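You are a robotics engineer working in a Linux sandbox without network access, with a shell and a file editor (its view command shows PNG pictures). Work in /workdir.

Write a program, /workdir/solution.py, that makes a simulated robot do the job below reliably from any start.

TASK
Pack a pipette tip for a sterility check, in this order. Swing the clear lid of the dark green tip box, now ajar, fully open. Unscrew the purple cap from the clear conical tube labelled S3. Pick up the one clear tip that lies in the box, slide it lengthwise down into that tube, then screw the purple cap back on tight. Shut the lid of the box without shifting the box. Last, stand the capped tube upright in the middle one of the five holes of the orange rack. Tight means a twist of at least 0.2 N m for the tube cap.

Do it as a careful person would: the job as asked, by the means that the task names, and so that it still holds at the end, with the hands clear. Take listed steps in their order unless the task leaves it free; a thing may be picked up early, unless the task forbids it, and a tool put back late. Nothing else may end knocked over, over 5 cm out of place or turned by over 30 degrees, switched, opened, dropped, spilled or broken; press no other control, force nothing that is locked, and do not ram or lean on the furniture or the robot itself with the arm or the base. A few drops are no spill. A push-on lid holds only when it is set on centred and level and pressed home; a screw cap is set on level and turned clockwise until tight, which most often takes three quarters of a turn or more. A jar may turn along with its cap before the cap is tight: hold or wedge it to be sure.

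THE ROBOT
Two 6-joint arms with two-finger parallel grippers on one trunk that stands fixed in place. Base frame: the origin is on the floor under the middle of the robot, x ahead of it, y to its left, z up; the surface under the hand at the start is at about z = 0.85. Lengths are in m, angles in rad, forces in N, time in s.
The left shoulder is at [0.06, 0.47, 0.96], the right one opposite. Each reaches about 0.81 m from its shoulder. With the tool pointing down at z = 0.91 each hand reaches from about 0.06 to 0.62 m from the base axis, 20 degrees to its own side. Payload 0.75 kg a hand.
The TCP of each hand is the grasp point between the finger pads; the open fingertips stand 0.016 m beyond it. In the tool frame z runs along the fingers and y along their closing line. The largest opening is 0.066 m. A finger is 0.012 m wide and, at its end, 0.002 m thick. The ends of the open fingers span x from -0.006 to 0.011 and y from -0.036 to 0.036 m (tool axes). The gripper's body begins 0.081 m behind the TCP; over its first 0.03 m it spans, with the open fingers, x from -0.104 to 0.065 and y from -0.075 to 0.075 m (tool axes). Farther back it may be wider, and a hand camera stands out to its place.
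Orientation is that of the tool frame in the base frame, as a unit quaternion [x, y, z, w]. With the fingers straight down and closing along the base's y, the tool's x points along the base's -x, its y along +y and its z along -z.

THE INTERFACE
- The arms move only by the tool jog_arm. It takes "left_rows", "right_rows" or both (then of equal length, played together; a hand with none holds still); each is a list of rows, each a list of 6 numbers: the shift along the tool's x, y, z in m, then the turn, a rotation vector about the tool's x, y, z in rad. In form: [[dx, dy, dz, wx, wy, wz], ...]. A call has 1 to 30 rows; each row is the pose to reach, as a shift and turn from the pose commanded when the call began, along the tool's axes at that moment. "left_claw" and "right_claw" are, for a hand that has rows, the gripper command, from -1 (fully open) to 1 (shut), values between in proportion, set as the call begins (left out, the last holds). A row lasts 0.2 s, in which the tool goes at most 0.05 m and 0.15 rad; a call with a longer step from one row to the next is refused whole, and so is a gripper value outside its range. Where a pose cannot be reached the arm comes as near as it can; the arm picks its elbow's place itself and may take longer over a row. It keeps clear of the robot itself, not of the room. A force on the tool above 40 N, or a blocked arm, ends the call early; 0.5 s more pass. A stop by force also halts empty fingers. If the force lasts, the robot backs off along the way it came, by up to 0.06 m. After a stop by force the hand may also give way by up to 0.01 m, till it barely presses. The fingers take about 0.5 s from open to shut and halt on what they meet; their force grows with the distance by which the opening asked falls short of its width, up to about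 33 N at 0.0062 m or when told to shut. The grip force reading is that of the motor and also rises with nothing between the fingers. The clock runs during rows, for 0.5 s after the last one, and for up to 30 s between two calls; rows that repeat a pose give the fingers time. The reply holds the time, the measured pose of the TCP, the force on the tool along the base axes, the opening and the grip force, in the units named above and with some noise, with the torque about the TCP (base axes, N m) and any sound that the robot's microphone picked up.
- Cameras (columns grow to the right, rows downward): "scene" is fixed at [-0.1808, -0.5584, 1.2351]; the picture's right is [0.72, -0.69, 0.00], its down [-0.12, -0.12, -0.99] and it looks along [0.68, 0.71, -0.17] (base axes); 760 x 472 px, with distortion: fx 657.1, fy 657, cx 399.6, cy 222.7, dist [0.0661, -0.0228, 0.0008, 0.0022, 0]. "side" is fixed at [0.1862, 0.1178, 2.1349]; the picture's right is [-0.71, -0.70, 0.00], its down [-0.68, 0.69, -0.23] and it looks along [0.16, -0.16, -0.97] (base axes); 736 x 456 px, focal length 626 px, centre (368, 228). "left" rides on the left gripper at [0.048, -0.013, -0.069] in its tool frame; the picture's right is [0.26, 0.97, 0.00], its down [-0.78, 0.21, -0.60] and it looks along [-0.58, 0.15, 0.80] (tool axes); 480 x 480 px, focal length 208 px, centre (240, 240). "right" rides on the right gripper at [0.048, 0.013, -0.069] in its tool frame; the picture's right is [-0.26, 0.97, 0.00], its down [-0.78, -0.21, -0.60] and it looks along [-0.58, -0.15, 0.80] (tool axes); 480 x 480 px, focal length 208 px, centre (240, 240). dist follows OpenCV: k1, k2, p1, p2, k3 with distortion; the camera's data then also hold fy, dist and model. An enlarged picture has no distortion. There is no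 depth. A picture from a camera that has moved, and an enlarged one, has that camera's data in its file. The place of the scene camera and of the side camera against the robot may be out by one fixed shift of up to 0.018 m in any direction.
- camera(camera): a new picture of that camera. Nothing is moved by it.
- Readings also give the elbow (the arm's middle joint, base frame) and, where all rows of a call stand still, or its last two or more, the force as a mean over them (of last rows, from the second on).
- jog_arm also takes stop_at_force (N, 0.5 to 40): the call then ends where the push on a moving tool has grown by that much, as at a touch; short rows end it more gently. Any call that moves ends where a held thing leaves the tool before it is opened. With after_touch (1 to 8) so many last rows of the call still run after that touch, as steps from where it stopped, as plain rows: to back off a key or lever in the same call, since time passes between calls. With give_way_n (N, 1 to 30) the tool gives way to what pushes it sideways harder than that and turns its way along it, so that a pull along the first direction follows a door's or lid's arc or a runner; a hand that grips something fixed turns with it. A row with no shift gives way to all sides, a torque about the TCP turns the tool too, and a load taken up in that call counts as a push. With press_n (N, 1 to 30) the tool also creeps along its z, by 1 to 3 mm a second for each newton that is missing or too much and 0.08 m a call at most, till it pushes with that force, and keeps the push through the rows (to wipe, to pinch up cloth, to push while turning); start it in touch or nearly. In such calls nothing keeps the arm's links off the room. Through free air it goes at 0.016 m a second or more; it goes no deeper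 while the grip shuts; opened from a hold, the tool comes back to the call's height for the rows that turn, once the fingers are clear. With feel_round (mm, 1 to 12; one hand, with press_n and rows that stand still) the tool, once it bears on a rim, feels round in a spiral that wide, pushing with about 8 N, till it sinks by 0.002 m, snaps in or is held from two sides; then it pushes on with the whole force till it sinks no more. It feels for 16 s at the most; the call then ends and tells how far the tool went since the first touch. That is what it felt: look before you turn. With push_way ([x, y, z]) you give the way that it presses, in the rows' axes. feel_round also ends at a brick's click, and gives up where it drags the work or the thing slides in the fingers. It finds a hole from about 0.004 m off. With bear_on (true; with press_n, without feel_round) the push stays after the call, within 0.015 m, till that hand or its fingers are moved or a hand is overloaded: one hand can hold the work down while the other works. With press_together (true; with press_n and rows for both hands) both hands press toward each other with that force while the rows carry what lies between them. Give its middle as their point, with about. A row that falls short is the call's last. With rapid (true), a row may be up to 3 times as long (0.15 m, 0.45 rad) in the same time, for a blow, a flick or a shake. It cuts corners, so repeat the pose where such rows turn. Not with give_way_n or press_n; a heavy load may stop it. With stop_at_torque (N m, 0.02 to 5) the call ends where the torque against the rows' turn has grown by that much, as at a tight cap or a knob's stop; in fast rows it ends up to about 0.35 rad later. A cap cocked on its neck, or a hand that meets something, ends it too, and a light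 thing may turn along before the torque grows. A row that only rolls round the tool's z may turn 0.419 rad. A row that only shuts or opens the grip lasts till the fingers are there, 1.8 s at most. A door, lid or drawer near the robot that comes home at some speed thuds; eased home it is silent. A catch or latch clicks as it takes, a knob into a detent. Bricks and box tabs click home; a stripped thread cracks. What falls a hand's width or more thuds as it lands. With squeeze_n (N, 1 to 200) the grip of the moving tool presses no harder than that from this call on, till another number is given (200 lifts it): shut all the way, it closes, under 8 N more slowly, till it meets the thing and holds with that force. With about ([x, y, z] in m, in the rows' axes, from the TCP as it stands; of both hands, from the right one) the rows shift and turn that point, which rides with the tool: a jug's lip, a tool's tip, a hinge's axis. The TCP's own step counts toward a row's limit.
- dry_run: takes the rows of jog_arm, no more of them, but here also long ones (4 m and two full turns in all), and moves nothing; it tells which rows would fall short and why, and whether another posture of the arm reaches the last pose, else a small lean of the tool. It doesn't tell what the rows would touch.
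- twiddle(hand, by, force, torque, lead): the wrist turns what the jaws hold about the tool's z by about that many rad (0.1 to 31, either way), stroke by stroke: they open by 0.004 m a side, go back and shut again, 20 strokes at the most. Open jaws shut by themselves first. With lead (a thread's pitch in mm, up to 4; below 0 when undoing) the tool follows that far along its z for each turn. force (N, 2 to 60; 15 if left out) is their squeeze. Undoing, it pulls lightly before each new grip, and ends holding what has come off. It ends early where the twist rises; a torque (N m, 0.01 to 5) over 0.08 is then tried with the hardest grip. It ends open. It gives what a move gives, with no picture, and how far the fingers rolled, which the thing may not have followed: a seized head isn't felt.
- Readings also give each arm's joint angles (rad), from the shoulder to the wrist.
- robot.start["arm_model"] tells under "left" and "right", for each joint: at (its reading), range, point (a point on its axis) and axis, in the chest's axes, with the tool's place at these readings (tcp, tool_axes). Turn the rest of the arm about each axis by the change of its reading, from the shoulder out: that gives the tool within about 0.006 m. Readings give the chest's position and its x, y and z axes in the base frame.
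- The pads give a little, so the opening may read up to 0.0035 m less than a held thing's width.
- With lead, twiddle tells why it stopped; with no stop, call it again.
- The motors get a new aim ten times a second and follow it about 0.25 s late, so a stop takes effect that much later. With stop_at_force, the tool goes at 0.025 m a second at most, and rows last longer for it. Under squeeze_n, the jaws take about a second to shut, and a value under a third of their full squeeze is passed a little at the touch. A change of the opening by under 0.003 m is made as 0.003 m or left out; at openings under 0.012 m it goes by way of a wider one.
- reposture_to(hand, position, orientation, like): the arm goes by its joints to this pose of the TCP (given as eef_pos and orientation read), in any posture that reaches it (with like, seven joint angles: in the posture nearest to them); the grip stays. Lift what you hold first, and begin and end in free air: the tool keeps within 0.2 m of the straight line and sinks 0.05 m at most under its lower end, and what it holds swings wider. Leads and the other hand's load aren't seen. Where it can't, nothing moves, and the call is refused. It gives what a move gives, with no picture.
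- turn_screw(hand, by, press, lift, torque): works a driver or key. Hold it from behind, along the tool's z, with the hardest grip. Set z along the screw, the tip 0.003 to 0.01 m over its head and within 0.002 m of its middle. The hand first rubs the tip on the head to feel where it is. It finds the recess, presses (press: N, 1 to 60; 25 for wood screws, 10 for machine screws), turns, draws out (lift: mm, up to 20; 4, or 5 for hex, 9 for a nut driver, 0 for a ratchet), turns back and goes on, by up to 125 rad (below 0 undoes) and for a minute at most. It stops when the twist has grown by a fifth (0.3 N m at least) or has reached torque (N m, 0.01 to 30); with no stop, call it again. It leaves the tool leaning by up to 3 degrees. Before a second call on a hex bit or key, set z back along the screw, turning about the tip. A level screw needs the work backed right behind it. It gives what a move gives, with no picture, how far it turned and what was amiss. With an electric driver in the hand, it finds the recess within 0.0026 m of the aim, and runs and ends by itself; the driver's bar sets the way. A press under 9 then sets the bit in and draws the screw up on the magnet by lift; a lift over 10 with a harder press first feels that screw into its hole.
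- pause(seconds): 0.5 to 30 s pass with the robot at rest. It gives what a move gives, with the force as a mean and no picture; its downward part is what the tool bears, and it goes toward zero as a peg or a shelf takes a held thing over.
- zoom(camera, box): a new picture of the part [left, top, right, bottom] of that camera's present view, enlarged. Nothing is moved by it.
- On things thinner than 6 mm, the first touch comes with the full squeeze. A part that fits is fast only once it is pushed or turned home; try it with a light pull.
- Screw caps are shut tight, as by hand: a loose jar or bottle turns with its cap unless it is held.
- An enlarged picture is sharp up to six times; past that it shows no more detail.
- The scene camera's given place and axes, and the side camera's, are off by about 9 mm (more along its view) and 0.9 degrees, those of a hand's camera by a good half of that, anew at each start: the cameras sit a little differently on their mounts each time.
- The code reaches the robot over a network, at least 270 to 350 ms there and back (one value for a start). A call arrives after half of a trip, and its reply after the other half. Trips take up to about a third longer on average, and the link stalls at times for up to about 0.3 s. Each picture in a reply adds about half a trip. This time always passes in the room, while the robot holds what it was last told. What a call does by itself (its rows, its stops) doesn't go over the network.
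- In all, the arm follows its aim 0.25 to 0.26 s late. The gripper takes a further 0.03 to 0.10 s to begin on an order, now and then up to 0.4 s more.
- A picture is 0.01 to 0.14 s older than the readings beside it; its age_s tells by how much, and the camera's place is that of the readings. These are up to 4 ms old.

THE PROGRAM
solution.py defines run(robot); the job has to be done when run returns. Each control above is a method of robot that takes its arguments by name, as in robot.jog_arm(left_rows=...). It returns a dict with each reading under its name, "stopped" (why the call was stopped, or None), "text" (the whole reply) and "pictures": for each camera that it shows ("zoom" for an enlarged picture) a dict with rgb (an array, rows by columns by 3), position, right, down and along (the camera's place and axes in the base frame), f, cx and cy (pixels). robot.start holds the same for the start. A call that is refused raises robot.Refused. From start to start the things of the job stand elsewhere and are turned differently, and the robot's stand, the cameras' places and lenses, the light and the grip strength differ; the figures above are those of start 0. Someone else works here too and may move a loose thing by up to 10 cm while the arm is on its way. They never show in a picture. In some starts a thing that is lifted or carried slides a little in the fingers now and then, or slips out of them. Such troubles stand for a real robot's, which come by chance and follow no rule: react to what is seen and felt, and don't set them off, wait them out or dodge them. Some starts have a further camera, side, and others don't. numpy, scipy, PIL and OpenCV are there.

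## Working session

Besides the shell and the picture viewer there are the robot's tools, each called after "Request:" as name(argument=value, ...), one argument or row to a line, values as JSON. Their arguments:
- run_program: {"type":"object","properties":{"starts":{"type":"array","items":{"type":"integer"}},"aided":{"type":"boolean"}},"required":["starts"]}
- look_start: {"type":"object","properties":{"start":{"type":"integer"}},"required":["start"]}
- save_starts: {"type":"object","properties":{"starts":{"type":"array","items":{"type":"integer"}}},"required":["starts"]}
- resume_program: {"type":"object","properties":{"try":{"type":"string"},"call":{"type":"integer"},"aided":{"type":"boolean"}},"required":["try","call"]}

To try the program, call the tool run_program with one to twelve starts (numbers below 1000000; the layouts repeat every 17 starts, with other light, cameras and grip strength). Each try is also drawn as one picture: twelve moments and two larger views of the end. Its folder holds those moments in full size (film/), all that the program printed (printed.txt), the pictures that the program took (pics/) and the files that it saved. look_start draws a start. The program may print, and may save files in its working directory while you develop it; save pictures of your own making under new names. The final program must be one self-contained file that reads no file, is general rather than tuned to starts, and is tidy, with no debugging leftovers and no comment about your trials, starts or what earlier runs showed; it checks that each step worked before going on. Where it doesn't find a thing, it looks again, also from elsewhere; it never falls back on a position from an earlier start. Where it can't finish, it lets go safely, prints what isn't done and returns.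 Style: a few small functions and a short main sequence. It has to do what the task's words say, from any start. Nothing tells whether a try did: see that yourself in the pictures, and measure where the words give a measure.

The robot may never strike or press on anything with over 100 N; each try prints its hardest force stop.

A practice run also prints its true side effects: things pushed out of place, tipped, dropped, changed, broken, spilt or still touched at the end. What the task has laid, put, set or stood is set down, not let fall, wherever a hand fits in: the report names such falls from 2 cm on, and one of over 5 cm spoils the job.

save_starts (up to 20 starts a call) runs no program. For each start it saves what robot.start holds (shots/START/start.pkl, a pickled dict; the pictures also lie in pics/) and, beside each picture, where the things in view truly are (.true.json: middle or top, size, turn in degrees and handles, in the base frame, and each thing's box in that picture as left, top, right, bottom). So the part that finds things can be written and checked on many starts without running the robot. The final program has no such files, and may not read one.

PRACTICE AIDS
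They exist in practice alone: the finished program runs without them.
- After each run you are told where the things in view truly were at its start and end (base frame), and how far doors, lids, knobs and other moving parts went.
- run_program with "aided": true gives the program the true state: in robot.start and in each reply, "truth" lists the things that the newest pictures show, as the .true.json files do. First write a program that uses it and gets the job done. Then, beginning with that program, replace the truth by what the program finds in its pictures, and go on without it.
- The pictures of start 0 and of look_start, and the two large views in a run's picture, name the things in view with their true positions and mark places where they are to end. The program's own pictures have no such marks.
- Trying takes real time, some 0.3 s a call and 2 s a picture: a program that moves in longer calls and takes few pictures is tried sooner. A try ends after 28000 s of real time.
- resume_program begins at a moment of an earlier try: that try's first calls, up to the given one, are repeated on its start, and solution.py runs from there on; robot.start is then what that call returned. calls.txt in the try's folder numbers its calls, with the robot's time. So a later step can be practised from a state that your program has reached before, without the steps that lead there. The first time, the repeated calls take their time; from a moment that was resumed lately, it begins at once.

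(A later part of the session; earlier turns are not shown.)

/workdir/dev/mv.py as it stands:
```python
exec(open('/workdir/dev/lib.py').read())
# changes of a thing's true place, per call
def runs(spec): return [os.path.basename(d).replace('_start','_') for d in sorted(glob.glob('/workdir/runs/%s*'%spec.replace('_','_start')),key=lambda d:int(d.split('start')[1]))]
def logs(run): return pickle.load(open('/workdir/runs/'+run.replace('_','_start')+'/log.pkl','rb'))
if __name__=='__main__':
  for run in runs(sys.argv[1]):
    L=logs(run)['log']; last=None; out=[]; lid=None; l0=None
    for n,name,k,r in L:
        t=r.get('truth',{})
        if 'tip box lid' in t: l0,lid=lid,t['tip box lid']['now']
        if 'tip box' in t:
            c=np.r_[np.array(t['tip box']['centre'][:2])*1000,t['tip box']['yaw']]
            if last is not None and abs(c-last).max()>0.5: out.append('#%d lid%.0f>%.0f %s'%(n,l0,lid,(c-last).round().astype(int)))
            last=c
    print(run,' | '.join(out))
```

Request:
run_program(
  starts=[106,112,118,122,201,222,243,264,285,306,327,348],
  aided=true,
)

```text
start 106: the program ran to its end; ended at 718 s after 381 calls; force stops 0; side effects: none; picture: runs/017_start106/film.png
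truly, at the start (base frame, m): tip box lid middle [0.437, -0.2, 0.972], turned to 29.8 degrees (shut 0.0, open 115.0); sample tube middle [0.322, -0.029, 0.906], turned -161.0 degrees; fresh pipette tip middle [0.399, -0.244, 0.943], turned 8.0 degrees; tube rack hole 3 top [0.463, 0.06, 0.854], turned -90.0 degrees; tip box middle [0.42, -0.2, 0.895], turned -90.0 degrees; tube cap middle [0.322, -0.029, 0.96], turned -161.0 degrees; pipette plunger middle [0.59, -0.5, 1.096], slid to -0.0 (shut 0.0, open 0.014); dispensing stand middle [0.41, 0.675, 0.98], turned -90.0 degrees; hand pipette middle [0.59, -0.5, 0.985], turned -90.0 degrees; sample pot cap middle [0.569, -0.146, 0.901], turned -90.0 degrees; sample pot middle [0.569, -0.146, 0.877], turned -90.0 degrees; pipette stand middle [0.59, -0.5, 0.959], turned -90.0 degrees; glass vial middle [0.62, -0.061, 0.943], turned -77.0 degrees; carboy cap middle [0.704, 0.667, 1.034], turned -90.0 degrees
truly, at the end (base frame, m): tip box lid middle [0.422, -0.196, 0.95], turned to -0.0 degrees (shut 0.0, open 115.0); sample tube middle [0.463, 0.059, 0.91], turned -161.0 degrees; fresh pipette tip middle [0.466, 0.058, 0.904], turned 29.0 degrees; tube rack hole 3 top [0.463, 0.06, 0.854], turned -90.0 degrees; pipette plunger middle [0.59, -0.5, 1.096], slid to -0.0 (shut 0.0, open 0.014); hand pipette middle [0.59, -0.5, 0.985], turned -90.0 degrees; tip box middle [0.423, -0.196, 0.895], turned -91.0 degrees; tube cap middle [0.463, 0.059, 0.964], turned 151.0 degrees; pipette stand middle [0.59, -0.5, 0.959], turned -90.0 degrees; dispensing stand middle [0.41, 0.675, 0.98], turned -90.0 degrees
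truly, parts that move: tip box lid turns from 0 (shut) to 115 (open) degrees: 29.8 at the start, -0 to 115 on the way, -0 at the end; pipette plunger slides from 0 (shut) to 14 (open) mm: -0 at the start, -0 to -0 on the way, -0 at the end
box again [-0.1  0.3  0.3]
=65 =85 =121 =174 pack_tip: the tip isn't to be seen
=219 poke [ 1.   1.3 -0.3] shift [ 2.2 -5. ] [1.2 1.1] poke [ 0.8  1.9 -1.3] shift [-1.8 -1. ] [1.3 1.1] poke [ 0.4  2.3 -0.3] shift [ 0.2 -2.2] [1.2 1. ] poke [ 0.8 -0.2 -3.4] tight 17 0.6
=291 =299 =347 rack again [0.03 0.68 0.11]
depth 0 [-0.5  0.6 -9.9]
=377

start 112: the program ran to its end; ended at 667 s after 351 calls; force stops 0; side effects: none; picture: runs/017_start112/film.png
truly, at the start (base frame, m): tip box lid middle [0.437, -0.15, 0.972], turned to 29.8 degrees (shut 0.0, open 115.0); sample tube middle [0.36, 0.036, 0.906], turned 13.0 degrees; fresh pipette tip middle [0.399, -0.194, 0.943], turned 8.0 degrees; tube rack hole 3 top [0.463, 0.11, 0.854], turned -90.0 degrees; tip box middle [0.42, -0.15, 0.895], turned -90.0 degrees; tube cap middle [0.36, 0.036, 0.96], turned 13.0 degrees; sample pot cap middle [0.569, -0.096, 0.901], turned -90.0 degrees; dispensing stand middle [0.41, 0.725, 0.98], turned -90.0 degrees; pipette plunger middle [0.59, -0.45, 1.096], slid to -0.0 (shut 0.0, open 0.014); sample pot middle [0.569, -0.096, 0.877], turned -90.0 degrees; hand pipette middle [0.59, -0.45, 0.985], turned -90.0 degrees; glass vial middle [0.62, -0.011, 0.943], turned -77.0 degrees; glass vial middle [0.62, 0.005, 0.943], turned -64.0 degrees
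truly, at the end (base frame, m): tip box lid middle [0.419, -0.146, 0.95], turned to -0.0 degrees (shut 0.0, open 115.0); sample tube middle [0.463, 0.109, 0.91], turned 12.0 degrees; fresh pipette tip middle [0.462, 0.107, 0.904], turned 11.0 degrees; tube rack hole 3 top [0.463, 0.11, 0.854], turned -90.0 degrees; pipette plunger middle [0.59, -0.45, 1.096], slid to -0.0 (shut 0.0, open 0.014); hand pipette middle [0.59, -0.45, 0.985], turned -90.0 degrees; tip box middle [0.419, -0.147, 0.895], turned -91.0 degrees; tube cap middle [0.463, 0.109, 0.964], turned 94.0 degrees; pipette stand middle [0.59, -0.45, 0.959], turned -90.0 degrees
truly, parts that move: tip box lid turns from 0 (shut) to 115 (open) degrees: 29.8 at the start, -0 to 115 on the way, -0 at the end; pipette plunger slides from 0 (shut) to 14 (open) mm: -0 at the start, -0 to -0 on the way, -0 at the end
box again [ 0.1 -0.2  0.1]
=67 =87 =123 =178 =210 poke [ 1.1  1.4 -0.3] shift [ 1.4 -6.2] [1.  1.2] poke [ 0.5 -0.2  0.2] shift [-1.8 -1.4] [1.3 1.1] poke [ 0.7  0.7 -4.6] tight 12 0.42
  #257 short by 0.0 m and 0.052 rad)
=263 =271 =315 rack again [0.03 0.73 0.09]
depth 0 [  0.1  -0.1 -10.3]
=347

start 118: the program ran to its end; ended at 667 s after 341 calls; force stops 0; side effects: none; picture: runs/017_start118/film.png
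truly, at the start (base frame, m): tip box lid middle [0.437, -0.15, 0.972], turned to 29.8 degrees (shut 0.0, open 115.0); sample tube middle [0.356, -0.022, 0.906], turned 73.0 degrees; fresh pipette tip middle [0.399, -0.194, 0.943], turned 8.0 degrees; tube rack hole 3 top [0.463, 0.11, 0.854], turned -90.0 degrees; tube cap middle [0.356, -0.022, 0.96], turned 73.0 degrees; tip box middle [0.42, -0.15, 0.895], turned -90.0 degrees; sample pot cap middle [0.569, -0.096, 0.901], turned -90.0 degrees; sample pot middle [0.569, -0.096, 0.877], turned -90.0 degrees; dispensing stand middle [0.41, 0.725, 0.98], turned -90.0 degrees; pipette plunger middle [0.59, -0.45, 1.096], slid to -0.0 (shut 0.0, open 0.014); hand pipette middle [0.59, -0.45, 0.985], turned -90.0 degrees; glass vial middle [0.62, -0.011, 0.943], turned -77.0 degrees; glass vial middle [0.62, 0.005, 0.943], turned -64.0 degrees; tube rack middle [0.463, 0.11, 0.877], turned -90.0 degrees; glass vial middle [0.62, 0.021, 0.943], turned -101.0 degrees; glass vial middle [0.62, 0.037, 0.943], turned -88.0 degrees
truly, at the end (base frame, m): tip box lid middle [0.417, -0.146, 0.95], turned to -0.0 degrees (shut 0.0, open 115.0); sample tube middle [0.461, 0.109, 0.91], turned 91.0 degrees; fresh pipette tip middle [0.459, 0.109, 0.904], turned 63.0 degrees; tube rack hole 3 top [0.463, 0.11, 0.854], turned -90.0 degrees; pipette plunger middle [0.59, -0.45, 1.096], slid to -0.0 (shut 0.0, open 0.014); hand pipette middle [0.59, -0.45, 0.985], turned -90.0 degrees; tip box middle [0.418, -0.146, 0.895], turned -91.0 degrees; tube cap middle [0.461, 0.109, 0.965], turned -141.0 degrees; pipette stand middle [0.59, -0.45, 0.959], turned -90.0 degrees
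truly, parts that move: tip box lid turns from 0 (shut) to 115 (open) degrees: 29.8 at the start, -0 to 115 on the way, -0 at the end; pipette plunger slides from 0 (shut) to 14 (open) mm: -0 at the start, -0 to -0 on the way, -0 at the end
box again [-0.1 -0.1  0.1]
=59 =80 =116 =168 =205 poke [ 0.6  0.6 -0.6] shift [ 1.4 -4.6] [1.1 1.1] poke [-0.8 -1.  -5. ] tight 10 0.26
=250 =258 =304 rack again [0.04 0.8  0.1 ]
depth 1 [-0.2 -0.2 -7.5]
=337

start 122: the program ran to its end; ended at 693 s after 360 calls; force stops 0; side effects: none; picture: runs/017_start122/film.png
truly, at the start (base frame, m): tip box lid middle [0.437, -0.2, 0.972], turned to 29.8 degrees (shut 0.0, open 115.0); sample tube middle [0.306, -0.045, 0.906], turned 123.0 degrees; fresh pipette tip middle [0.399, -0.244, 0.943], turned 8.0 degrees; tube rack hole 3 top [0.463, 0.06, 0.854], turned -90.0 degrees; tube cap middle [0.306, -0.045, 0.96], turned 123.0 degrees; tip box middle [0.42, -0.2, 0.895], turned -90.0 degrees; dispensing stand middle [0.41, 0.675, 0.98], turned -90.0 degrees; sample pot cap middle [0.569, -0.146, 0.901], turned -90.0 degrees; sample pot middle [0.569, -0.146, 0.877], turned -90.0 degrees; glass vial middle [0.62, -0.061, 0.943], turned -77.0 degrees; tube rack middle [0.463, 0.06, 0.877], turned -90.0 degrees; hand pipette middle [0.59, -0.5, 0.985], turned -90.0 degrees; glass vial middle [0.62, -0.045, 0.943], turned -64.0 degrees; glass vial middle [0.62, -0.029, 0.943], turned -101.0 degrees; carboy cap middle [0.705, 0.667, 1.034], turned -90.0 degrees
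truly, at the end (base frame, m): tip box lid middle [0.42, -0.197, 0.95], turned to -0.0 degrees (shut 0.0, open 115.0); sample tube middle [0.464, 0.061, 0.91], turned 150.0 degrees; fresh pipette tip middle [0.464, 0.065, 0.904], turned 61.0 degrees; tube rack hole 3 top [0.463, 0.059, 0.854], turned -90.0 degrees; pipette plunger middle [0.59, -0.5, 1.096], slid to -0.0 (shut 0.0, open 0.014); hand pipette middle [0.59, -0.5, 0.985], turned -90.0 degrees; tip box middle [0.42, -0.197, 0.895], turned -91.0 degrees; dispensing stand middle [0.41, 0.675, 0.98], turned -90.0 degrees; pipette stand middle [0.59, -0.5, 0.959], turned -90.0 degrees; tube cap middle [0.464, 0.061, 0.965], turned -86.0 degrees
truly, parts that move: tip box lid turns from 0 (shut) to 115 (open) degrees: 29.8 at the start, -0 to 115 on the way, -0 at the end; pipette plunger slides from 0 (shut) to 14 (open) mm: -0 at the start, -0 to -0 on the way, -0 at the end
box again [ 0.3 -0.6 -0.4]
=66 =87 =122 =173 =206 poke [ 0.5  0.5 -1.4] shift [ 1.4 -3.8] [1.3 1.1] poke [ 0.5  1.3 -0.1] shift [-0.6 -1. ] [1.2 1.1] poke [ 0.7  1.1 -0.3] shift [-0.6 -1. ] [1.2 1.1] poke [ 0.3 -0.1 -4.5] tight 10 0.27
=264 =272 =315 rack again [0.03 0.64 0.12]
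depth 0 [ 3.  -3.1 -0.7]
depth 1 [ 0.4 -0.  -5.7]
=355

start 201: the program ran to its end; ended at 1079 s after 622 calls; force stops 0; side effects: none; picture: runs/017_start201/film.png
truly, at the start (base frame, m): tip box lid middle [0.537, -0.05, 0.972], turned to 29.8 degrees (shut 0.0, open 115.0); sample tube middle [0.397, 0.027, 0.906], turned 141.0 degrees; fresh pipette tip middle [0.499, -0.094, 0.943], turned 8.0 degrees; tube rack hole 3 top [0.563, 0.21, 0.854], turned -90.0 degrees; tube cap middle [0.397, 0.027, 0.96], turned 141.0 degrees; tip box middle [0.52, -0.05, 0.895], turned -90.0 degrees; tube rack middle [0.563, 0.21, 0.877], turned -90.0 degrees
truly, at the end (base frame, m): tip box lid middle [0.613, -0.05, 0.963], turned to 115.0 degrees (shut 0.0, open 115.0); sample tube middle [0.395, -0.079, 0.906], turned 144.0 degrees; fresh pipette tip middle [0.393, -0.084, 0.9], turned 31.0 degrees; tube rack hole 3 top [0.563, 0.21, 0.854], turned -90.0 degrees; tube cap middle [0.394, -0.222, 0.856], turned -155.0 degrees; pipette plunger middle [0.69, -0.35, 1.096], slid to -0.0 (shut 0.0, open 0.014); tube rack middle [0.563, 0.21, 0.877], turned -90.0 degrees; hand pipette middle [0.69, -0.35, 0.985], turned -90.0 degrees
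truly, parts that move: tip box lid turns from 0 (shut) to 115 (open) degrees: 29.8 at the start, 29.8 to 115 on the way, 115 at the end; pipette plunger slides from 0 (shut) to 14 (open) mm: -0 at the start, -0 to -0 on the way, -0 at the end; tip drawer slides from 0 (shut) to 380 (open) mm: 0 at the start, 0 to 0 on the way, 0 at the end; tube drawer slides from 0 (shut) to 380 (open) mm: 0 at the start, 0 to 0 on the way, 0 at the end
17 =182 =218 poke [ 0.8  0.4 -3.2] shift [-1.   0.6] [1. 1.] poke [0.4 0.4 0.1] shift [-0.6  1. ] [1.2 1. ] poke [ 0.5  1.  -0.1] shift [-1.4  0.6] [1.3 0.9] poke [ 0.9  0.9 -0. ] shift [-1.8  0.6] [1.3 0.9] poke [0.1 0.5 0. ] shift [-2.2  0.2] [1.3 1. ] poke [ 0.9  0.9 -0.2] shift [-2.2  0.6] [1.4 1. ] poke [ 0.3  0.4 -0. ] shift [-3.4  1. ] [1.5 0.9] poke [ 0.6  0.3 -0.2] shift [-3.   1.4] [1.  0.8] poke [-0.2 -0.5 -0.1] shift [-2.6  1.4] [1.1 0.9] screw_cap_on: the cap doesn't go onto the tube
poke [ 0.8  1.8 -2.8] shift [-0.2  1. ] [1.2 0.9] poke [ 0.7 -0.  -0.2] shift [-0.6  0.6] [1.1 0.9] poke [-0.2  0.6  0.6] shift [-0.6  0.6] [1.2 1. ] poke [ 0.2  0.2 -1.2] shift [-0.6  0.2] [1.3 0.9] poke [-0.2 -0.5 -0.8] shift [-0.6  0.6] [1.4 0.9] poke [ 0.2 -0.2 -0.6] shift [-1.   0.6] [1.3 0.9] poke [ 1.6  1.  -0.8] shift [-3.4  1.4] [1.2 0.9] poke [ 0.6  0.2 -0.8] shift [-3.   0.6] [1.4 0.9] poke [-0.1  1.2 -0.8] shift [-3.4  1. ] [1.2 0.9] screw_cap_on: the cap doesn't go onto the tube
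poke [ 0.   0.7 -3.2] shift [-1.   0.6] [1.1 1. ] poke [-0.4  0.3  0.1] shift [-1.   0.6] [1.2 1. ] poke [-0.2 -0.5 -0.1] shift [-1.   0.6] [1.2 1. ] poke [ 0.8  0.4 -0.3] shift [-1.  1.] [1.3 1. ] poke [ 0.6 -0.3 -0.1] shift [-1.4  1. ] [1.4 1. ] poke [-0.2  0.2  0. ] shift [-1.8  1. ] [1.5 1. ] poke [ 0.4  1.2 -0.3] shift [-2.2  0.6] [1.5 1.1] poke [-0.7 -1.3 -0.1] shift [-2.2  1. ] [1.3 1. ] poke [ 1.1  1.7 -0.6] shift [-2.2  1.4] [0.8 0.8] screw_cap_on: the cap doesn't go onto the tube
poke [-0.1  0.2 -3. ] shift [-1.   0.6] [1.2 0.9] poke [ 0.3 -0.7  0.1] shift [-0.2  1. ] [1.3 1. ] poke [-0.3 -0.1  0.1] shift [-0.6  0.6] [1.3 0.9] poke [ 0.2 -0.   0. ] shift [-1.  1.] [1.3 1. ] poke [-0.4  0.5  0.3] shift [-1.  1.] [1.3 1.1] poke [0.  0.  0.1] shift [-1.8  0.6] [1.4 1.1] poke [-0.1 -0.3 -0.1] shift [-2.2  1.4] [1.5 1.1] poke [-0.1 -0.  -0.2] shift [-2.6  1.4] [1.3 1.1] poke [ 0.4  0.2 -0.3] shift [-3.   1.8] [1.3 0.9] screw_cap_on: the cap doesn't go onto the tube
poke [ 0.6  0.2 -2.9] shift [-0.6  0.6] [1.2 1. ] poke [-0.1  0.6  0.1] shift [-1.4  1. ] [1.3 1. ] poke [ 0.2  0.2 -0.1] shift [-1.   0.6] [1.3 1. ] poke [-0.5  0.4 -0. ] shift [-1.4  0.6] [1.4 1.1] poke [ 0.2 -0.8 -0. ] shift [-1.  1.] [1.5 1.1] poke [ 0.2  0.5 -0.2] shift [-1.4  1. ] [1.5 1.2] poke [ 0.   0.5 -0.3] shift [-1.4  1. ] [1.5 1.1] poke [-0.4  0.2 -0.5] shift [-2.2  1.4] [1.2 0.8] poke [ 1.5  0.5 -0.7] shift [-2.6  1.4] [0.9 0.8] screw_cap_on: the cap doesn't go onto the tube
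GAVE UP screw_cap_on

start 222: the program ran to its end; ended at 632 s after 345 calls; force stops 0; side effects: none; picture: runs/017_start222/film.png
truly, at the start (base frame, m): tip box lid middle [0.487, -0.15, 0.972], turned to 29.8 degrees (shut 0.0, open 115.0); sample tube middle [0.325, -0.061, 0.906], turned 28.0 degrees; fresh pipette tip middle [0.449, -0.194, 0.943], turned 8.0 degrees; tube rack hole 3 top [0.513, 0.11, 0.854], turned -90.0 degrees; tube cap middle [0.325, -0.061, 0.96], turned 28.0 degrees; tip box middle [0.47, -0.15, 0.895], turned -90.0 degrees; tube rack middle [0.513, 0.11, 0.877], turned -90.0 degrees; pipette plunger middle [0.64, -0.45, 1.096], slid to -0.0 (shut 0.0, open 0.014); hand pipette middle [0.64, -0.45, 0.985], turned -90.0 degrees; sample pot cap middle [0.619, -0.096, 0.901], turned -90.0 degrees; glass vial middle [0.67, 0.07, 0.943], turned -62.0 degrees; glass vial middle [0.67, 0.054, 0.943], turned -75.0 degrees; glass vial middle [0.67, 0.086, 0.943], turned -99.0 degrees; glass vial middle [0.67, 0.037, 0.943], turned -88.0 degrees; glass vial middle [0.67, 0.102, 0.943], turned -86.0 degrees; glass vial middle [0.67, 0.021, 0.943], turned -101.0 degrees
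truly, at the end (base frame, m): tip box lid middle [0.469, -0.15, 0.95], turned to -0.0 degrees (shut 0.0, open 115.0); sample tube middle [0.515, 0.11, 0.91], turned 59.0 degrees; fresh pipette tip middle [0.518, 0.111, 0.904], turned 61.0 degrees; tube rack hole 3 top [0.513, 0.11, 0.854], turned -90.0 degrees; pipette plunger middle [0.64, -0.45, 1.096], slid to -0.0 (shut 0.0, open 0.014); hand pipette middle [0.64, -0.45, 0.985], turned -90.0 degrees; tube cap middle [0.515, 0.11, 0.965], turned 174.0 degrees; tip box middle [0.47, -0.15, 0.895], turned -91.0 degrees
truly, parts that move: tip box lid turns from 0 (shut) to 115 (open) degrees: 29.8 at the start, -0 to 115 on the way, -0 at the end; pipette plunger slides from 0 (shut) to 14 (open) mm: -0 at the start, -0 to -0 on the way, -0 at the end; tip drawer slides from 0 (shut) to 380 (open) mm: 0 at the start, 0 to 0 on the way, 0 at the end
box again [-0.   0.1  0.5]
=70 =90 =112 =166 =198 poke [ 1.5  0.  -2. ] shift [ 1.8 -4.2] [1.  1.2] poke [-0.2 -0.5 -4.7] tight 10 0.31
=243 =251 =301 rack again [0.03 0.72 0.1 ]
depth 2 [-0.1  0.6 -8.7]
=341

start 243: the program ran to its end; ended at 680 s after 350 calls; force stops 0; side effects: none; picture: runs/017_start243/film.png
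truly, at the start (base frame, m): tip box lid middle [0.487, -0.15, 0.972], turned to 29.8 degrees (shut 0.0, open 115.0); sample tube middle [0.378, -0.077, 0.906], turned 87.0 degrees; fresh pipette tip middle [0.449, -0.194, 0.943], turned 8.0 degrees; tube rack hole 3 top [0.513, 0.11, 0.854], turned -90.0 degrees; tube cap middle [0.378, -0.077, 0.96], turned 87.0 degrees; tip box middle [0.47, -0.15, 0.895], turned -90.0 degrees; tube rack middle [0.513, 0.11, 0.877], turned -90.0 degrees; sample pot cap middle [0.619, -0.096, 0.901], turned -90.0 degrees; pipette plunger middle [0.64, -0.45, 1.096], slid to -0.0 (shut 0.0, open 0.014); glass vial middle [0.67, 0.07, 0.943], turned -62.0 degrees; glass vial middle [0.67, 0.086, 0.943], turned -99.0 degrees; glass vial middle [0.67, 0.053, 0.943], turned -75.0 degrees; glass vial middle [0.67, 0.102, 0.943], turned -86.0 degrees; glass vial middle [0.67, 0.037, 0.943], turned -88.0 degrees; sample pot middle [0.619, -0.096, 0.877], turned -90.0 degrees; glass vial middle [0.67, 0.118, 0.943], turned -73.0 degrees
truly, at the end (base frame, m): tip box lid middle [0.466, -0.147, 0.95], turned to -0.0 degrees (shut 0.0, open 115.0); sample tube middle [0.513, 0.109, 0.91], turned 138.0 degrees; fresh pipette tip middle [0.514, 0.107, 0.904], turned 55.0 degrees; tube rack hole 3 top [0.513, 0.11, 0.854], turned -90.0 degrees; pipette plunger middle [0.64, -0.45, 1.096], slid to -0.0 (shut 0.0, open 0.014); hand pipette middle [0.64, -0.45, 0.985], turned -90.0 degrees; tip box middle [0.467, -0.147, 0.895], turned -92.0 degrees; tube cap middle [0.513, 0.109, 0.965], turned -115.0 degrees
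truly, parts that move: tip box lid turns from 0 (shut) to 115 (open) degrees: 29.8 at the start, -0 to 115 on the way, -0 at the end; pipette plunger slides from 0 (shut) to 14 (open) mm: -0 at the start, -0 to -0 on the way, -0 at the end; tip drawer slides from 0 (shut) to 380 (open) mm: 0 at the start, 0 to 0 on the way, 0 at the end
box again [-0.1 -0.1  0. ]
=72 =92 =128 =181 =214 poke [ 1.1  1.5 -0.6] shift [ 2.2 -4.6] [1.2 1.1] poke [ 0.5  0.3 -4.4] tight 10 0.26
=262 =270 =315 rack again [0.03 0.6  0.1 ]
depth 0 [ 0.9  0.  -6.5]
=346

start 264: the program ran to its end; ended at 658 s after 357 calls; force stops 0; side effects: none; picture: runs/017_start264/film.png
truly, at the start (base frame, m): tip box lid middle [0.437, -0.15, 0.972], turned to 29.8 degrees (shut 0.0, open 115.0); sample tube middle [0.327, -0.05, 0.906], turned -64.0 degrees; fresh pipette tip middle [0.399, -0.194, 0.943], turned 8.0 degrees; tube rack hole 3 top [0.463, 0.11, 0.854], turned -90.0 degrees; tube cap middle [0.327, -0.05, 0.96], turned -64.0 degrees; tip box middle [0.42, -0.15, 0.895], turned -90.0 degrees; pipette plunger middle [0.59, -0.45, 1.096], slid to -0.0 (shut 0.0, open 0.014); sample pot cap middle [0.569, -0.096, 0.901], turned -90.0 degrees; dispensing stand middle [0.41, 0.725, 0.98], turned -90.0 degrees; hand pipette middle [0.59, -0.45, 0.985], turned -90.0 degrees; sample pot middle [0.569, -0.096, 0.877], turned -90.0 degrees; glass vial middle [0.62, -0.011, 0.943], turned -77.0 degrees
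truly, at the end (base frame, m): tip box lid middle [0.417, -0.147, 0.95], turned to -0.0 degrees (shut 0.0, open 115.0); sample tube middle [0.463, 0.11, 0.91], turned -25.0 degrees; fresh pipette tip middle [0.467, 0.111, 0.904], turned 64.0 degrees; tube rack hole 3 top [0.463, 0.11, 0.854], turned -90.0 degrees; pipette plunger middle [0.59, -0.45, 1.096], slid to -0.0 (shut 0.0, open 0.014); hand pipette middle [0.59, -0.45, 0.985], turned -90.0 degrees; tube cap middle [0.463, 0.11, 0.965], turned 97.0 degrees; tip box middle [0.417, -0.147, 0.895], turned -91.0 degrees; pipette stand middle [0.59, -0.45, 0.959], turned -90.0 degrees; tube rack middle [0.463, 0.11, 0.877], turned -90.0 degrees
truly, parts that move: tip box lid turns from 0 (shut) to 115 (open) degrees: 29.8 at the start, -0 to 115 on the way, -0 at the end; pipette plunger slides from 0 (shut) to 14 (open) mm: -0 at the start, -0 to -0 on the way, -0 at the end; tip drawer slides from 0 (shut) to 380 (open) mm: 0 at the start, 0 to 0 on the way, 0 at the end
box again [0.1 0.1 0.1]
=70 =90 =124 =179 =217 poke [ 1.3  0.5 -0.8] shift [ 2.2 -2.2] [1.2 1.1] poke [ 0.6 -0.2 -0.8] shift [-1.4 -0.2] [1.1 1.1] poke [-0.3 -0.5 -5. ] tight 10 0.29
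=267 =275 =320 rack again [0.03 0.68 0.1 ]
depth 1 [ 0.6  0.1 -7.9]
=353

start 285: the program ran to its end; ended at 448 s after 257 calls; force stops 0; side effects: none; picture: runs/017_start285/film.png
truly, at the start (base frame, m): tip box lid middle [0.437, -0.15, 0.972], turned to 29.8 degrees (shut 0.0, open 115.0); sample tube middle [0.291, 0.011, 0.906], turned -99.0 degrees; fresh pipette tip middle [0.399, -0.194, 0.943], turned 8.0 degrees; tube rack hole 3 top [0.463, 0.11, 0.854], turned -90.0 degrees; tip box middle [0.42, -0.15, 0.895], turned -90.0 degrees; tube cap middle [0.291, 0.011, 0.96], turned -99.0 degrees; pipette plunger middle [0.59, -0.45, 1.096], slid to -0.0 (shut 0.0, open 0.014); sample pot cap middle [0.569, -0.096, 0.901], turned -90.0 degrees; dispensing stand middle [0.41, 0.725, 0.98], turned -90.0 degrees; hand pipette middle [0.59, -0.45, 0.985], turned -90.0 degrees; sample pot middle [0.569, -0.096, 0.877], turned -90.0 degrees; glass vial middle [0.62, -0.011, 0.943], turned -77.0 degrees
truly, at the end (base frame, m): tip box lid middle [0.512, -0.15, 0.963], turned to 115.0 degrees (shut 0.0, open 115.0); sample tube middle [0.288, -0.002, 0.906], turned -78.0 degrees; fresh pipette tip middle [0.399, -0.194, 0.943], turned 8.0 degrees; tube rack hole 3 top [0.463, 0.11, 0.854], turned -90.0 degrees; pipette plunger middle [0.59, -0.45, 1.096], slid to -0.0 (shut 0.0, open 0.014); hand pipette middle [0.59, -0.45, 0.985], turned -90.0 degrees; tube cap middle [0.284, -0.149, 0.856], turned -48.0 degrees; tip box middle [0.42, -0.15, 0.895], turned -90.0 degrees; pipette stand middle [0.59, -0.45, 0.959], turned -90.0 degrees
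truly, parts that move: tip box lid turns from 0 (shut) to 115 (open) degrees: 29.8 at the start, 29.8 to 115 on the way, 115 at the end; pipette plunger slides from 0 (shut) to 14 (open) mm: -0 at the start, -0 to -0 on the way, -0 at the end
box again [-0.3  0.2  0.9]
=71 =91 =122 =182 pack_tip: the tip isn't to be seen
pack_tip: the tip isn't to be seen
pack_tip: the tip isn't to be seen
pack_tip: the tip isn't to be seen
pack_tip: the tip isn't to be seen
GAVE UP pack_tip

start 306: the program ran to its end; ended at 311 s after 184 calls; force stops 0; side effects: sample is still touched; picture: runs/017_start306/film.png
truly, at the start (base frame, m): tip box lid middle [0.437, -0.15, 0.972], turned to 29.8 degrees (shut 0.0, open 115.0); sample tube middle [0.369, -0.018, 0.906], turned -96.0 degrees; fresh pipette tip middle [0.399, -0.194, 0.943], turned 8.0 degrees; tube rack hole 3 top [0.463, 0.11, 0.854], turned -90.0 degrees; tube cap middle [0.369, -0.018, 0.96], turned -96.0 degrees; tip box middle [0.42, -0.15, 0.895], turned -90.0 degrees; sample pot cap middle [0.569, -0.096, 0.901], turned -90.0 degrees; sample pot middle [0.569, -0.096, 0.877], turned -90.0 degrees; dispensing stand middle [0.41, 0.725, 0.98], turned -90.0 degrees; pipette plunger middle [0.59, -0.45, 1.096], slid to -0.0 (shut 0.0, open 0.014); glass vial middle [0.62, -0.011, 0.943], turned -77.0 degrees; hand pipette middle [0.59, -0.45, 0.985], turned -90.0 degrees; glass vial middle [0.62, 0.005, 0.943], turned -64.0 degrees; glass vial middle [0.62, 0.021, 0.943], turned -101.0 degrees; tube rack middle [0.463, 0.11, 0.877], turned -90.0 degrees; glass vial middle [0.62, 0.037, 0.943], turned -88.0 degrees
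truly, at the end (base frame, m): tip box lid middle [0.514, -0.15, 0.963], turned to 115.0 degrees (shut 0.0, open 115.0); sample tube middle [0.291, -0.015, 0.908], turned -78.0 degrees; fresh pipette tip middle [0.401, -0.194, 0.943], turned 8.0 degrees; tip box middle [0.422, -0.15, 0.895], turned -90.0 degrees; tube rack middle [0.463, 0.11, 0.877], turned -90.0 degrees; tube cap middle [0.232, -0.232, 0.856], turned -44.0 degrees; sample pot cap middle [0.569, -0.096, 0.901], turned -90.0 degrees; sample pot middle [0.569, -0.096, 0.877], turned -90.0 degrees; glass vial middle [0.62, -0.011, 0.943], turned -77.0 degrees; glass vial middle [0.62, 0.005, 0.943], turned -64.0 degrees; glass vial middle [0.62, 0.021, 0.943], turned -101.0 degrees; glass vial middle [0.62, 0.037, 0.943], turned -88.0 degrees; glass vial middle [0.62, 0.054, 0.943], turned -75.0 degrees; glass vial middle [0.62, 0.07, 0.943], turned -62.0 degrees; glass vial middle [0.62, 0.086, 0.943], turned -99.0 degrees; glass vial middle [0.62, 0.102, 0.943], turned -86.0 degrees
truly, parts that move: tip box lid turns from 0 (shut) to 115 (open) degrees: 29.8 at the start, 29.8 to 115 on the way, 115 at the end; pipette plunger slides from 0 (shut) to 14 (open) mm: -0 at the start, -0 to -0 on the way, -0 at the end
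box again [-0.1 -0.2 -0.1]
=63 =83 =121   #152 heard: thud
unscrew_cap: the purple cap isn't to be seen
unscrew_cap: the cap isn't where it was
unscrew_cap: the right arm can't reach that far
unscrew_cap: the right arm can't reach that far
unscrew_cap: the right arm can't reach that far
GAVE UP unscrew_cap
make_room: the right arm can't reach that far
make_room: the right arm can't reach that far
make_room: the right arm can't reach that far
make_room: the right arm can't reach that far
make_room: the right arm can't reach that far

start 327: the program ran to its end; ended at 680 s after 363 calls; force stops 0; side effects: none; picture: runs/017_start327/film.png
truly, at the start (base frame, m): tip box lid middle [0.437, -0.2, 0.972], turned to 29.8 degrees (shut 0.0, open 115.0); sample tube middle [0.322, -0.029, 0.906], turned -161.0 degrees; fresh pipette tip middle [0.399, -0.244, 0.943], turned 8.0 degrees; tube rack hole 3 top [0.463, 0.06, 0.854], turned -90.0 degrees; tip box middle [0.42, -0.2, 0.895], turned -90.0 degrees; pipette plunger middle [0.59, -0.5, 1.096], slid to -0.0 (shut 0.0, open 0.014); hand pipette middle [0.59, -0.5, 0.985], turned -90.0 degrees; tube cap middle [0.322, -0.029, 0.96], turned -161.0 degrees; dispensing stand middle [0.41, 0.675, 0.98], turned -90.0 degrees; sample pot cap middle [0.569, -0.146, 0.901], turned -90.0 degrees; pipette stand middle [0.59, -0.5, 0.959], turned -90.0 degrees; sample pot middle [0.569, -0.146, 0.877], turned -90.0 degrees; carboy cap middle [0.705, 0.667, 1.034], turned -90.0 degrees
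truly, at the end (base frame, m): tip box lid middle [0.419, -0.2, 0.95], turned to -0.0 degrees (shut 0.0, open 115.0); sample tube middle [0.464, 0.059, 0.91], turned -132.0 degrees; fresh pipette tip middle [0.464, 0.056, 0.904], turned 65.0 degrees; tube rack hole 3 top [0.463, 0.06, 0.854], turned -90.0 degrees; pipette plunger middle [0.59, -0.5, 1.096], slid to -0.0 (shut 0.0, open 0.014); hand pipette middle [0.59, -0.5, 0.985], turned -90.0 degrees; tip box middle [0.42, -0.2, 0.895], turned -90.0 degrees; tube cap middle [0.464, 0.059, 0.965], turned -10.0 degrees; pipette stand middle [0.59, -0.5, 0.959], turned -90.0 degrees; dispensing stand middle [0.41, 0.675, 0.98], turned -90.0 degrees
truly, parts that move: tip box lid turns from 0 (shut) to 115 (open) degrees: 29.8 at the start, -0 to 115 on the way, -0 at the end; pipette plunger slides from 0 (shut) to 14 (open) mm: -0 at the start, -0 to -0 on the way, -0 at the end
box again [0.2 0.5 0.6]
=72 =92 =129 =185 =218 poke [ 0.3  0.  -0.3] shift [ 2.6 -4.6] [1.1 1.1] poke [-0.1 -0.1 -4.5] tight 10 0.27
=265 =273 =320 rack again [0.03 0.73 0.1 ]
depth 2 [-1.6 -0.  -7.7]
=359

start 348: the program ran to its end; ended at 654 s after 348 calls; force stops 0; side effects: none; picture: runs/017_start348/film.png
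truly, at the start (base frame, m): tip box lid middle [0.437, -0.15, 0.972], turned to 29.8 degrees (shut 0.0, open 115.0); sample tube middle [0.37, 0.057, 0.906], turned -26.0 degrees; fresh pipette tip middle [0.399, -0.194, 0.943], turned 8.0 degrees; tube rack hole 3 top [0.463, 0.11, 0.854], turned -90.0 degrees; tube cap middle [0.37, 0.057, 0.96], turned -26.0 degrees; tip box middle [0.42, -0.15, 0.895], turned -90.0 degrees; tube rack middle [0.463, 0.11, 0.877], turned -90.0 degrees; glass vial middle [0.62, 0.07, 0.943], turned -62.0 degrees; glass vial middle [0.62, 0.086, 0.943], turned -99.0 degrees; glass vial middle [0.62, 0.054, 0.943], turned -75.0 degrees; glass vial middle [0.62, 0.102, 0.943], turned -86.0 degrees; glass vial middle [0.62, 0.037, 0.943], turned -88.0 degrees; sample pot cap middle [0.569, -0.096, 0.901], turned -90.0 degrees; glass vial middle [0.62, 0.118, 0.943], turned -73.0 degrees; glass vial middle [0.62, 0.021, 0.943], turned -101.0 degrees; glass vial middle [0.62, 0.135, 0.943], turned -110.0 degrees
truly, at the end (base frame, m): tip box lid middle [0.418, -0.149, 0.95], turned to -0.0 degrees (shut 0.0, open 115.0); sample tube middle [0.461, 0.111, 0.91], turned -35.0 degrees; fresh pipette tip middle [0.459, 0.109, 0.904], turned 35.0 degrees; tube rack hole 3 top [0.463, 0.11, 0.854], turned -90.0 degrees; pipette plunger middle [0.59, -0.45, 1.096], slid to -0.0 (shut 0.0, open 0.014); hand pipette middle [0.59, -0.45, 0.985], turned -90.0 degrees; tip box middle [0.419, -0.149, 0.895], turned -91.0 degrees; tube cap middle [0.461, 0.111, 0.964], turned 87.0 degrees; pipette stand middle [0.59, -0.45, 0.959], turned -90.0 degrees
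truly, parts that move: tip box lid turns from 0 (shut) to 115 (open) degrees: 29.8 at the start, -0 to 115 on the way, -0 at the end; pipette plunger slides from 0 (shut) to 14 (open) mm: -0 at the start, -0 to -0 on the way, -0 at the end
box again [-0.2 -0.2  0.3]
=66 =87 =122 =173 =211 poke [-0.2  0.7 -0.9] shift [ 2.6 -5.4] [1.2 1. ] poke [ 0.5 -0.2 -4.8] tight 11 0.4
=258 =266 =311 rack again [0.04 0.79 0.1 ]
depth 0 [ 0.3  0.1 -8.3]
=344
```

```bash
cd /workdir; python3 dev/mv.py 017; python3 dev/tr.py 017_306 122 160 tube,cap | cut -c1-200
```

```text
017_106 #75 lid30>106 [ 2  0 -1] | #76 lid106>115 [1 0 1] | #77 lid115>115 [-1 -1  0] | #201 lid115>115 [0 1 0] | #202 lid115>115 [4 0 0] | #311 lid115>115 [-1  2 -1] | #313 lid115>115 [-1  1  0] | #322 lid62>62 [-1  1  0]
017_112 #77 lid30>104 [1 0 0] | #78 lid104>115 [1 0 0] | #79 lid115>115 [-1  0  0] | #281 lid115>115 [-1  2  0] | #289 lid115>62 [ 0  0 -1] | #292 lid62>62 [-1  1  0]
017_118 #70 lid30>106 [1 0 0] | #268 lid115>115 [-1  2  0] | #277 lid115>63 [ 0  0 -1] | #280 lid62>62 [-1  1  0] | #294 lid62>-0 [-1  1  0]
017_122 #77 lid30>105 [1 0 1] | #78 lid105>115 [1 1 0] | #282 lid115>115 [ 0  1 -1] | #286 lid115>115 [-1  0  0] | #305 lid62>-0 [-1  1 -1]
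017_201 #69 lid30>106 [1 0 0] | #70 lid106>115 [1 0 0] | #201 lid115>115 [-1  0  0]
017_222 #81 lid105>115 [1 0 0] | #82 lid115>115 [-1  0  0] | #181 lid115>115 [1 0 0] | #272 lid115>62 [-1  0 -1]
017_243 #82 lid30>105 [1 0 0] | #83 lid105>115 [1 0 0] | #281 lid115>115 [-1  1  0] | #282 lid115>115 [0 1 0] | #288 lid115>66 [-4  1 -2]
017_264 #81 lid107>115 [1 0 0] | #82 lid115>115 [-1  0  0] | #285 lid115>115 [-1  1  0] | #286 lid115>115 [0 1 0] | #293 lid115>64 [-1  0 -1] | #296 lid64>64 [-1  1  0]
017_285 
017_306 #73 lid30>105 [2 0 0]
017_327 #82 lid30>107 [0 0 1] | #83 lid107>115 [ 0  0 -1]
017_348 #78 lid106>115 [1 0 0] | #79 lid115>115 [-1  0  0] | #285 lid115>62 [-1  0 -1] | #288 lid61>61 [0 1 0]
122 repost r t=199 rows=0 p=[ 0.2894 -0.0254  1.0605] op=0.0659 F=[-10 -24 -11] Tz=0.06 q6=2.78 tube[0.292, -0.019, 0.91] y-103.0 t1 cap[0.292, -0.019, 0.964] y-103.0 t1
123 repost r t=200 rows=0 p=[ 0.2911 -0.0199  1.0321] op=0.0659 F=[2 4 7] Tz=-0.01 q6=2.78 tube[0.293, -0.019, 0.91] y-103.0 t1 cap[0.292, -0.019, 0.964] y-103.0 t1
124 jog_ar r t=201 rows=1 p=[ 0.2916 -0.0199  1.031 ] op=0.0659 F=[1 3 0] Tz=0.04 q6=2.78 tube[0.293, -0.02, 0.91] y-103.0 t1 cap[0.292, -0.019, 0.964] y-103.0 t1
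125 zoom
126 jog_ar r t=204 rows=6 p=[ 0.2912 -0.0199  1.031 ] op=0.0500 F=[5 9 3] Tz=-0.04 q6=2.78 tube[0.293, -0.02, 0.91] y-103.0 t1 cap[0.292, -0.019, 0.964] y-103.0 t1
127 jog_ar r t=206 rows=6 p=[ 0.2922 -0.0173  0.9955] op=0.0500 F=[-3 -6 -5] Tz=0.03 q6=2.78 tube[0.293, -0.02, 0.91] y-103.0 t1 cap[0.292, -0.019, 0.964] y-103.0 t1
     miss [ 0.7  1.1 -2. ]
128 jog_ar r t=208 rows=6 p=[ 0.2909 -0.0182  0.9756] op=0.0500 F=[1 2 0] Tz=-0.01 q6=2.78 tube[0.293, -0.02, 0.91] y-103.0 t1 cap[0.293, -0.019, 0.964] y-103.0 t1
     miss [-0.7  0.1  0.1]
129 jog_ar r t=210 rows=6 p=[ 0.292  -0.0186  0.9758] op=0.0338 F=[-3 -8  0] Tz=0.01 q6=2.78 tube[0.292, -0.02, 0.91] y-103.0 t1 cap[0.292, -0.019, 0.964] y-103.0 t1
130 jog_ar r t=213 rows=9 p=[ 0.2887 -0.0165  0.9768] op=0.0338 F=[ -9 -12  -3] Tz=-0.32 q6=2.10 tube[0.289, -0.017, 0.911] y-79.0 t1 cap[0.289, -0.017, 0.965] y-64.0 t1
     miss [-3.3  2.1  0.6]
131 jog_ar r t=215 rows=9 p=[ 0.2885 -0.0167  0.9776] op=0.0338 F=[-4 -3  0] Tz=-0.08 q6=1.40 tube[0.289, -0.017, 0.911] y-79.0 t1 cap[0.289, -0.017, 0.966] y-24.0 t1
     miss [-0.2 -0.2  0.4]
132 jog_ar r t=218 rows=9 p=[ 0.2889 -0.0171  0.9781] op=0.0338 F=[-3 -4 -4] Tz=-0.09 q6=0.69 tube[0.29, -0.017, 0.911] y-79.0 t1 cap[0.289, -0.017, 0.966] y17.0 t1
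     miss [ 0.4 -0.4  0.1]
133 jog_ar r t=221 rows=9 p=[ 0.2898 -0.0173  0.9784] op=0.0338 F=[2 6 1] Tz=-0.08 q6=-0.00 tube[0.29, -0.017, 0.911] y-79.0 t1 cap[0.29, -0.017, 0.967] y56.0 t1
     miss [ 0.9 -0.2 -0.1]
134 jog_ar r t=223 rows=6 p=[ 0.2899 -0.0174  0.9783] op=0.0457 F=[3 6 3] Tz=0.03 q6=-0.00 tube[0.29, -0.016, 0.911] y-79.0 t1 cap[0.29, -0.017, 0.966] y57.0 t1
135 jog_ar r t=230 rows=30 p=[ 0.2931 -0.0209  0.9774] op=0.0457 F=[ 4  7 -3] Tz=-0.01 q6=2.37 tube[0.29, -0.016, 0.91] y-79.0 t1 cap[0.29, -0.017, 0.965] y57.0 t1
136 jog_ar r t=233 rows=8 p=[ 0.2928 -0.0206  0.9782] op=0.0457 F=[3 7 2] Tz=-0.02 q6=2.78 tube[0.291, -0.016, 0.91] y-79.0 t1 cap[0.291, -0.017, 0.965] y57.0 t1
     miss [ 1.7 -1.8 -0.3]
137 jog_ar r t=234 rows=4 p=[ 0.2913 -0.0191  0.9787] op=0.0457 F=[ -8 -17  -8] Tz=0.04 q6=2.78 tube[0.291, -0.016, 0.91] y-79.0 t1 cap[0.291, -0.016, 0.965] y57.0 t1
     miss [ 0.2 -0.3  0.2]
138 jog_ar r t=236 rows=6 p=[ 0.291  -0.0186  0.9794] op=0.0338 F=[ -6 -11  -1] Tz=0.02 q6=2.78 tube[0.291, -0.016, 0.91] y-78.0 t1 cap[0.291, -0.016, 0.965] y58.0 t1
139 jog_ar r t=239 rows=9 p=[ 0.2922 -0.0185  0.981 ] op=0.0338 F=[ 7 12  5] Tz=0.00 q6=2.08 tube[0.29, -0.016, 0.911] y-78.0 t1 cap[0.291, -0.016, 0.967] y98.0 t1
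     miss [1.2 0.1 1.2]
140 jog_ar r t=242 rows=9 p=[ 0.2926 -0.0175  0.9805] op=0.0338 F=[11 21  9] Tz=-0.08 q6=1.39 tube[0.289, -0.017, 0.91] y-79.0 t1 cap[0.29, -0.017, 0.966] y137.0 t1
     miss [ 0.4  1.  -0.9]
141 jog_ar r t=245 rows=9 p=[ 0.2909 -0.016   0.9815] op=0.0338 F=[-3 -3 -4] Tz=-0.11 q6=0.70 tube[0.288, -0.017, 0.91] y-79.0 t0 cap[0.288, -0.017, 0.967] y177.0 t1
     miss [-1.7  1.5  0.6]
142 jog_ar r t=247 rows=9 p=[ 0.2895 -0.0148  0.9815] op=0.0338 F=[ 9 16  5] Tz=-0.06 q6=-0.00 tube[0.289, -0.017, 0.91] y-79.0 t0 cap[0.288, -0.017, 0.967] y-143.0 t1
     miss [-1.4  1.2 -0.4]
143 jog_ar r t=250 rows=6 p=[ 0.2896 -0.0149  0.9813] op=0.0457 F=[2 4 3] Tz=0.02 q6=-0.00 tube[0.29, -0.017, 0.91] y-79.0 t0 cap[0.29, -0.017, 0.967] y-143.0 t0
144 jog_ar r t=257 rows=30 p=[ 0.2917 -0.0218  0.979 ] op=0.0457 F=[ 3  5 -4] Tz=0.06 q6=2.38 tube[0.29, -0.016, 0.909] y-79.0 t0 cap[0.29, -0.016, 0.966] y-142.0 t0
145 jog_ar r t=260 rows=8 p=[ 0.2916 -0.0215  0.9791] op=0.0457 F=[-2 -4 -3] Tz=0.01 q6=2.78 tube[0.29, -0.016, 0.909] y-79.0 t0 cap[0.29, -0.016, 0.966] y-142.0 t0
     miss [ 0.6 -2.5 -0.5]
146 jog_ar r t=261 rows=4 p=[ 0.2911 -0.0208  0.9792] op=0.0457 F=[ -5 -11  -7] Tz=0.00 q6=2.78 tube[0.29, -0.016, 0.909] y-78.0 t0 cap[0.29, -0.016, 0.966] y-142.0 t0
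     miss [ 0.1 -1.8 -0.4]
147 jog_ar r t=264 rows=6 p=[ 0.2913 -0.0203  0.9794] op=0.0338 F=[-3 -5  0] Tz=0.02 q6=2.78 tube[0.292, -0.015, 0.909] y-78.0 t0 cap[0.292, -0.015, 0.966] y-142.0 t0
148 jog_ar r t=266 rows=9 p=[ 0.2924 -0.0206  0.9801] op=0.0338 F=[-2 -5  1] Tz=0.01 q6=2.08 tube[0.289, -0.016, 0.909] y-79.0 t0 cap[0.29, -0.017, 0.967] y-102.0 t0
     miss [ 1.1 -0.3  0.3]
149 jog_ar r t=269 rows=9 p=[ 0.2923 -0.0194  0.9819] op=0.0338 F=[2 5 1] Tz=-0.05 q6=1.38 tube[0.288, -0.017, 0.909] y-79.0 t0 cap[0.288, -0.018, 0.969] y-62.0 t0
     miss [-0.1  1.2  1.4]
150 jog_ar r t=272 rows=9 p=[ 0.2907 -0.0174  0.9835] op=0.0338 F=[ -7 -12  -8] Tz=-0.08 q6=0.69 tube[0.287, -0.018, 0.909] y-79.0 t1 cap[0.286, -0.019, 0.97] y-22.0 t0
     miss [-1.6  2.   1.2]
151 jog_ar r t=274 rows=9 p=[ 0.2906 -0.0169  0.9848] op=0.0338 F=[ 9 17  9] Tz=-0.03 q6=-0.01 tube[0.29, -0.016, 0.909] y-79.0 t0 cap[0.288, -0.022, 0.972] y18.0 t1
     miss [-0.1  0.5  0.9]
152 jog_ar r t=277 rows=6 p=[ 0.2907 -0.017   0.9847] op=0.0518 F=[2 5 2] Tz=0.02 q6=-0.01 tube[0.29, -0.016, 0.909] y-79.0 t0 cap[0.232, -0.232, 0.856] y-43.0 t180
153 jog_ar r t=280 rows=8 p=[ 0.2912 -0.0177  1.042 ] op=0.0518 F=[10 20 10] Tz=-0.02 q6=-0.01 tube[0.29, -0.016, 0.908] y-79.0 t0 cap[0.232, -0.232, 0.856] y-44.0 t180
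     miss [ 1.  -0.1 -5.7]
154 jog_ar r t=283 rows=6 p=[ 0.2911 -0.0178  1.0411] op=0.0659 F=[ 7 12  7] Tz=0.06 q6=-0.01 tube[0.29, -0.016, 0.908] y-78.0 t0 cap[0.232, -0.232, 0.856] y-44.0 t180
155 repost r t=284 rows=0 p=[ 0.2897 -0.0203  1.0575] op=0.0659 F=[ 0  0 -8] Tz=0.03 q6=-0.01 tube[0.29, -0.016, 0.908] y-78.0 t0 cap[0.232, -0.232, 0.856] y-44.0 t180
156 repost r t=285 rows=0 p=[ 0.2892 -0.0205  1.058 ] op=0.0659 F=[14 29 13] Tz=-0.06 q6=-0.01 tube[0.29, -0.016, 0.908] y-78.0 t0 cap[0.232, -0.232, 0.856] y-44.0 t180
157 repost r t=286 rows=0 p=[ 0.2911 -0.018   1.036 ] op=0.0659 F=[3 7 8] Tz=-0.04 q6=-0.01 tube[0.29, -0.016, 0.908] y-78.0 t0 cap[0.232, -0.232, 0.856] y-44.0 t180
158 jog_ar r t=287 rows=1 p=[ 0.2911 -0.0183  1.032 ] op=0.0659 F=[-6 -9 -8] Tz=-0.03 q6=-0.01 tube[0.29, -0.016, 0.908] y-78.0 t0 cap[0.232, -0.232, 0.856] y-44.0 t180
159 zoom
160 zoom
```

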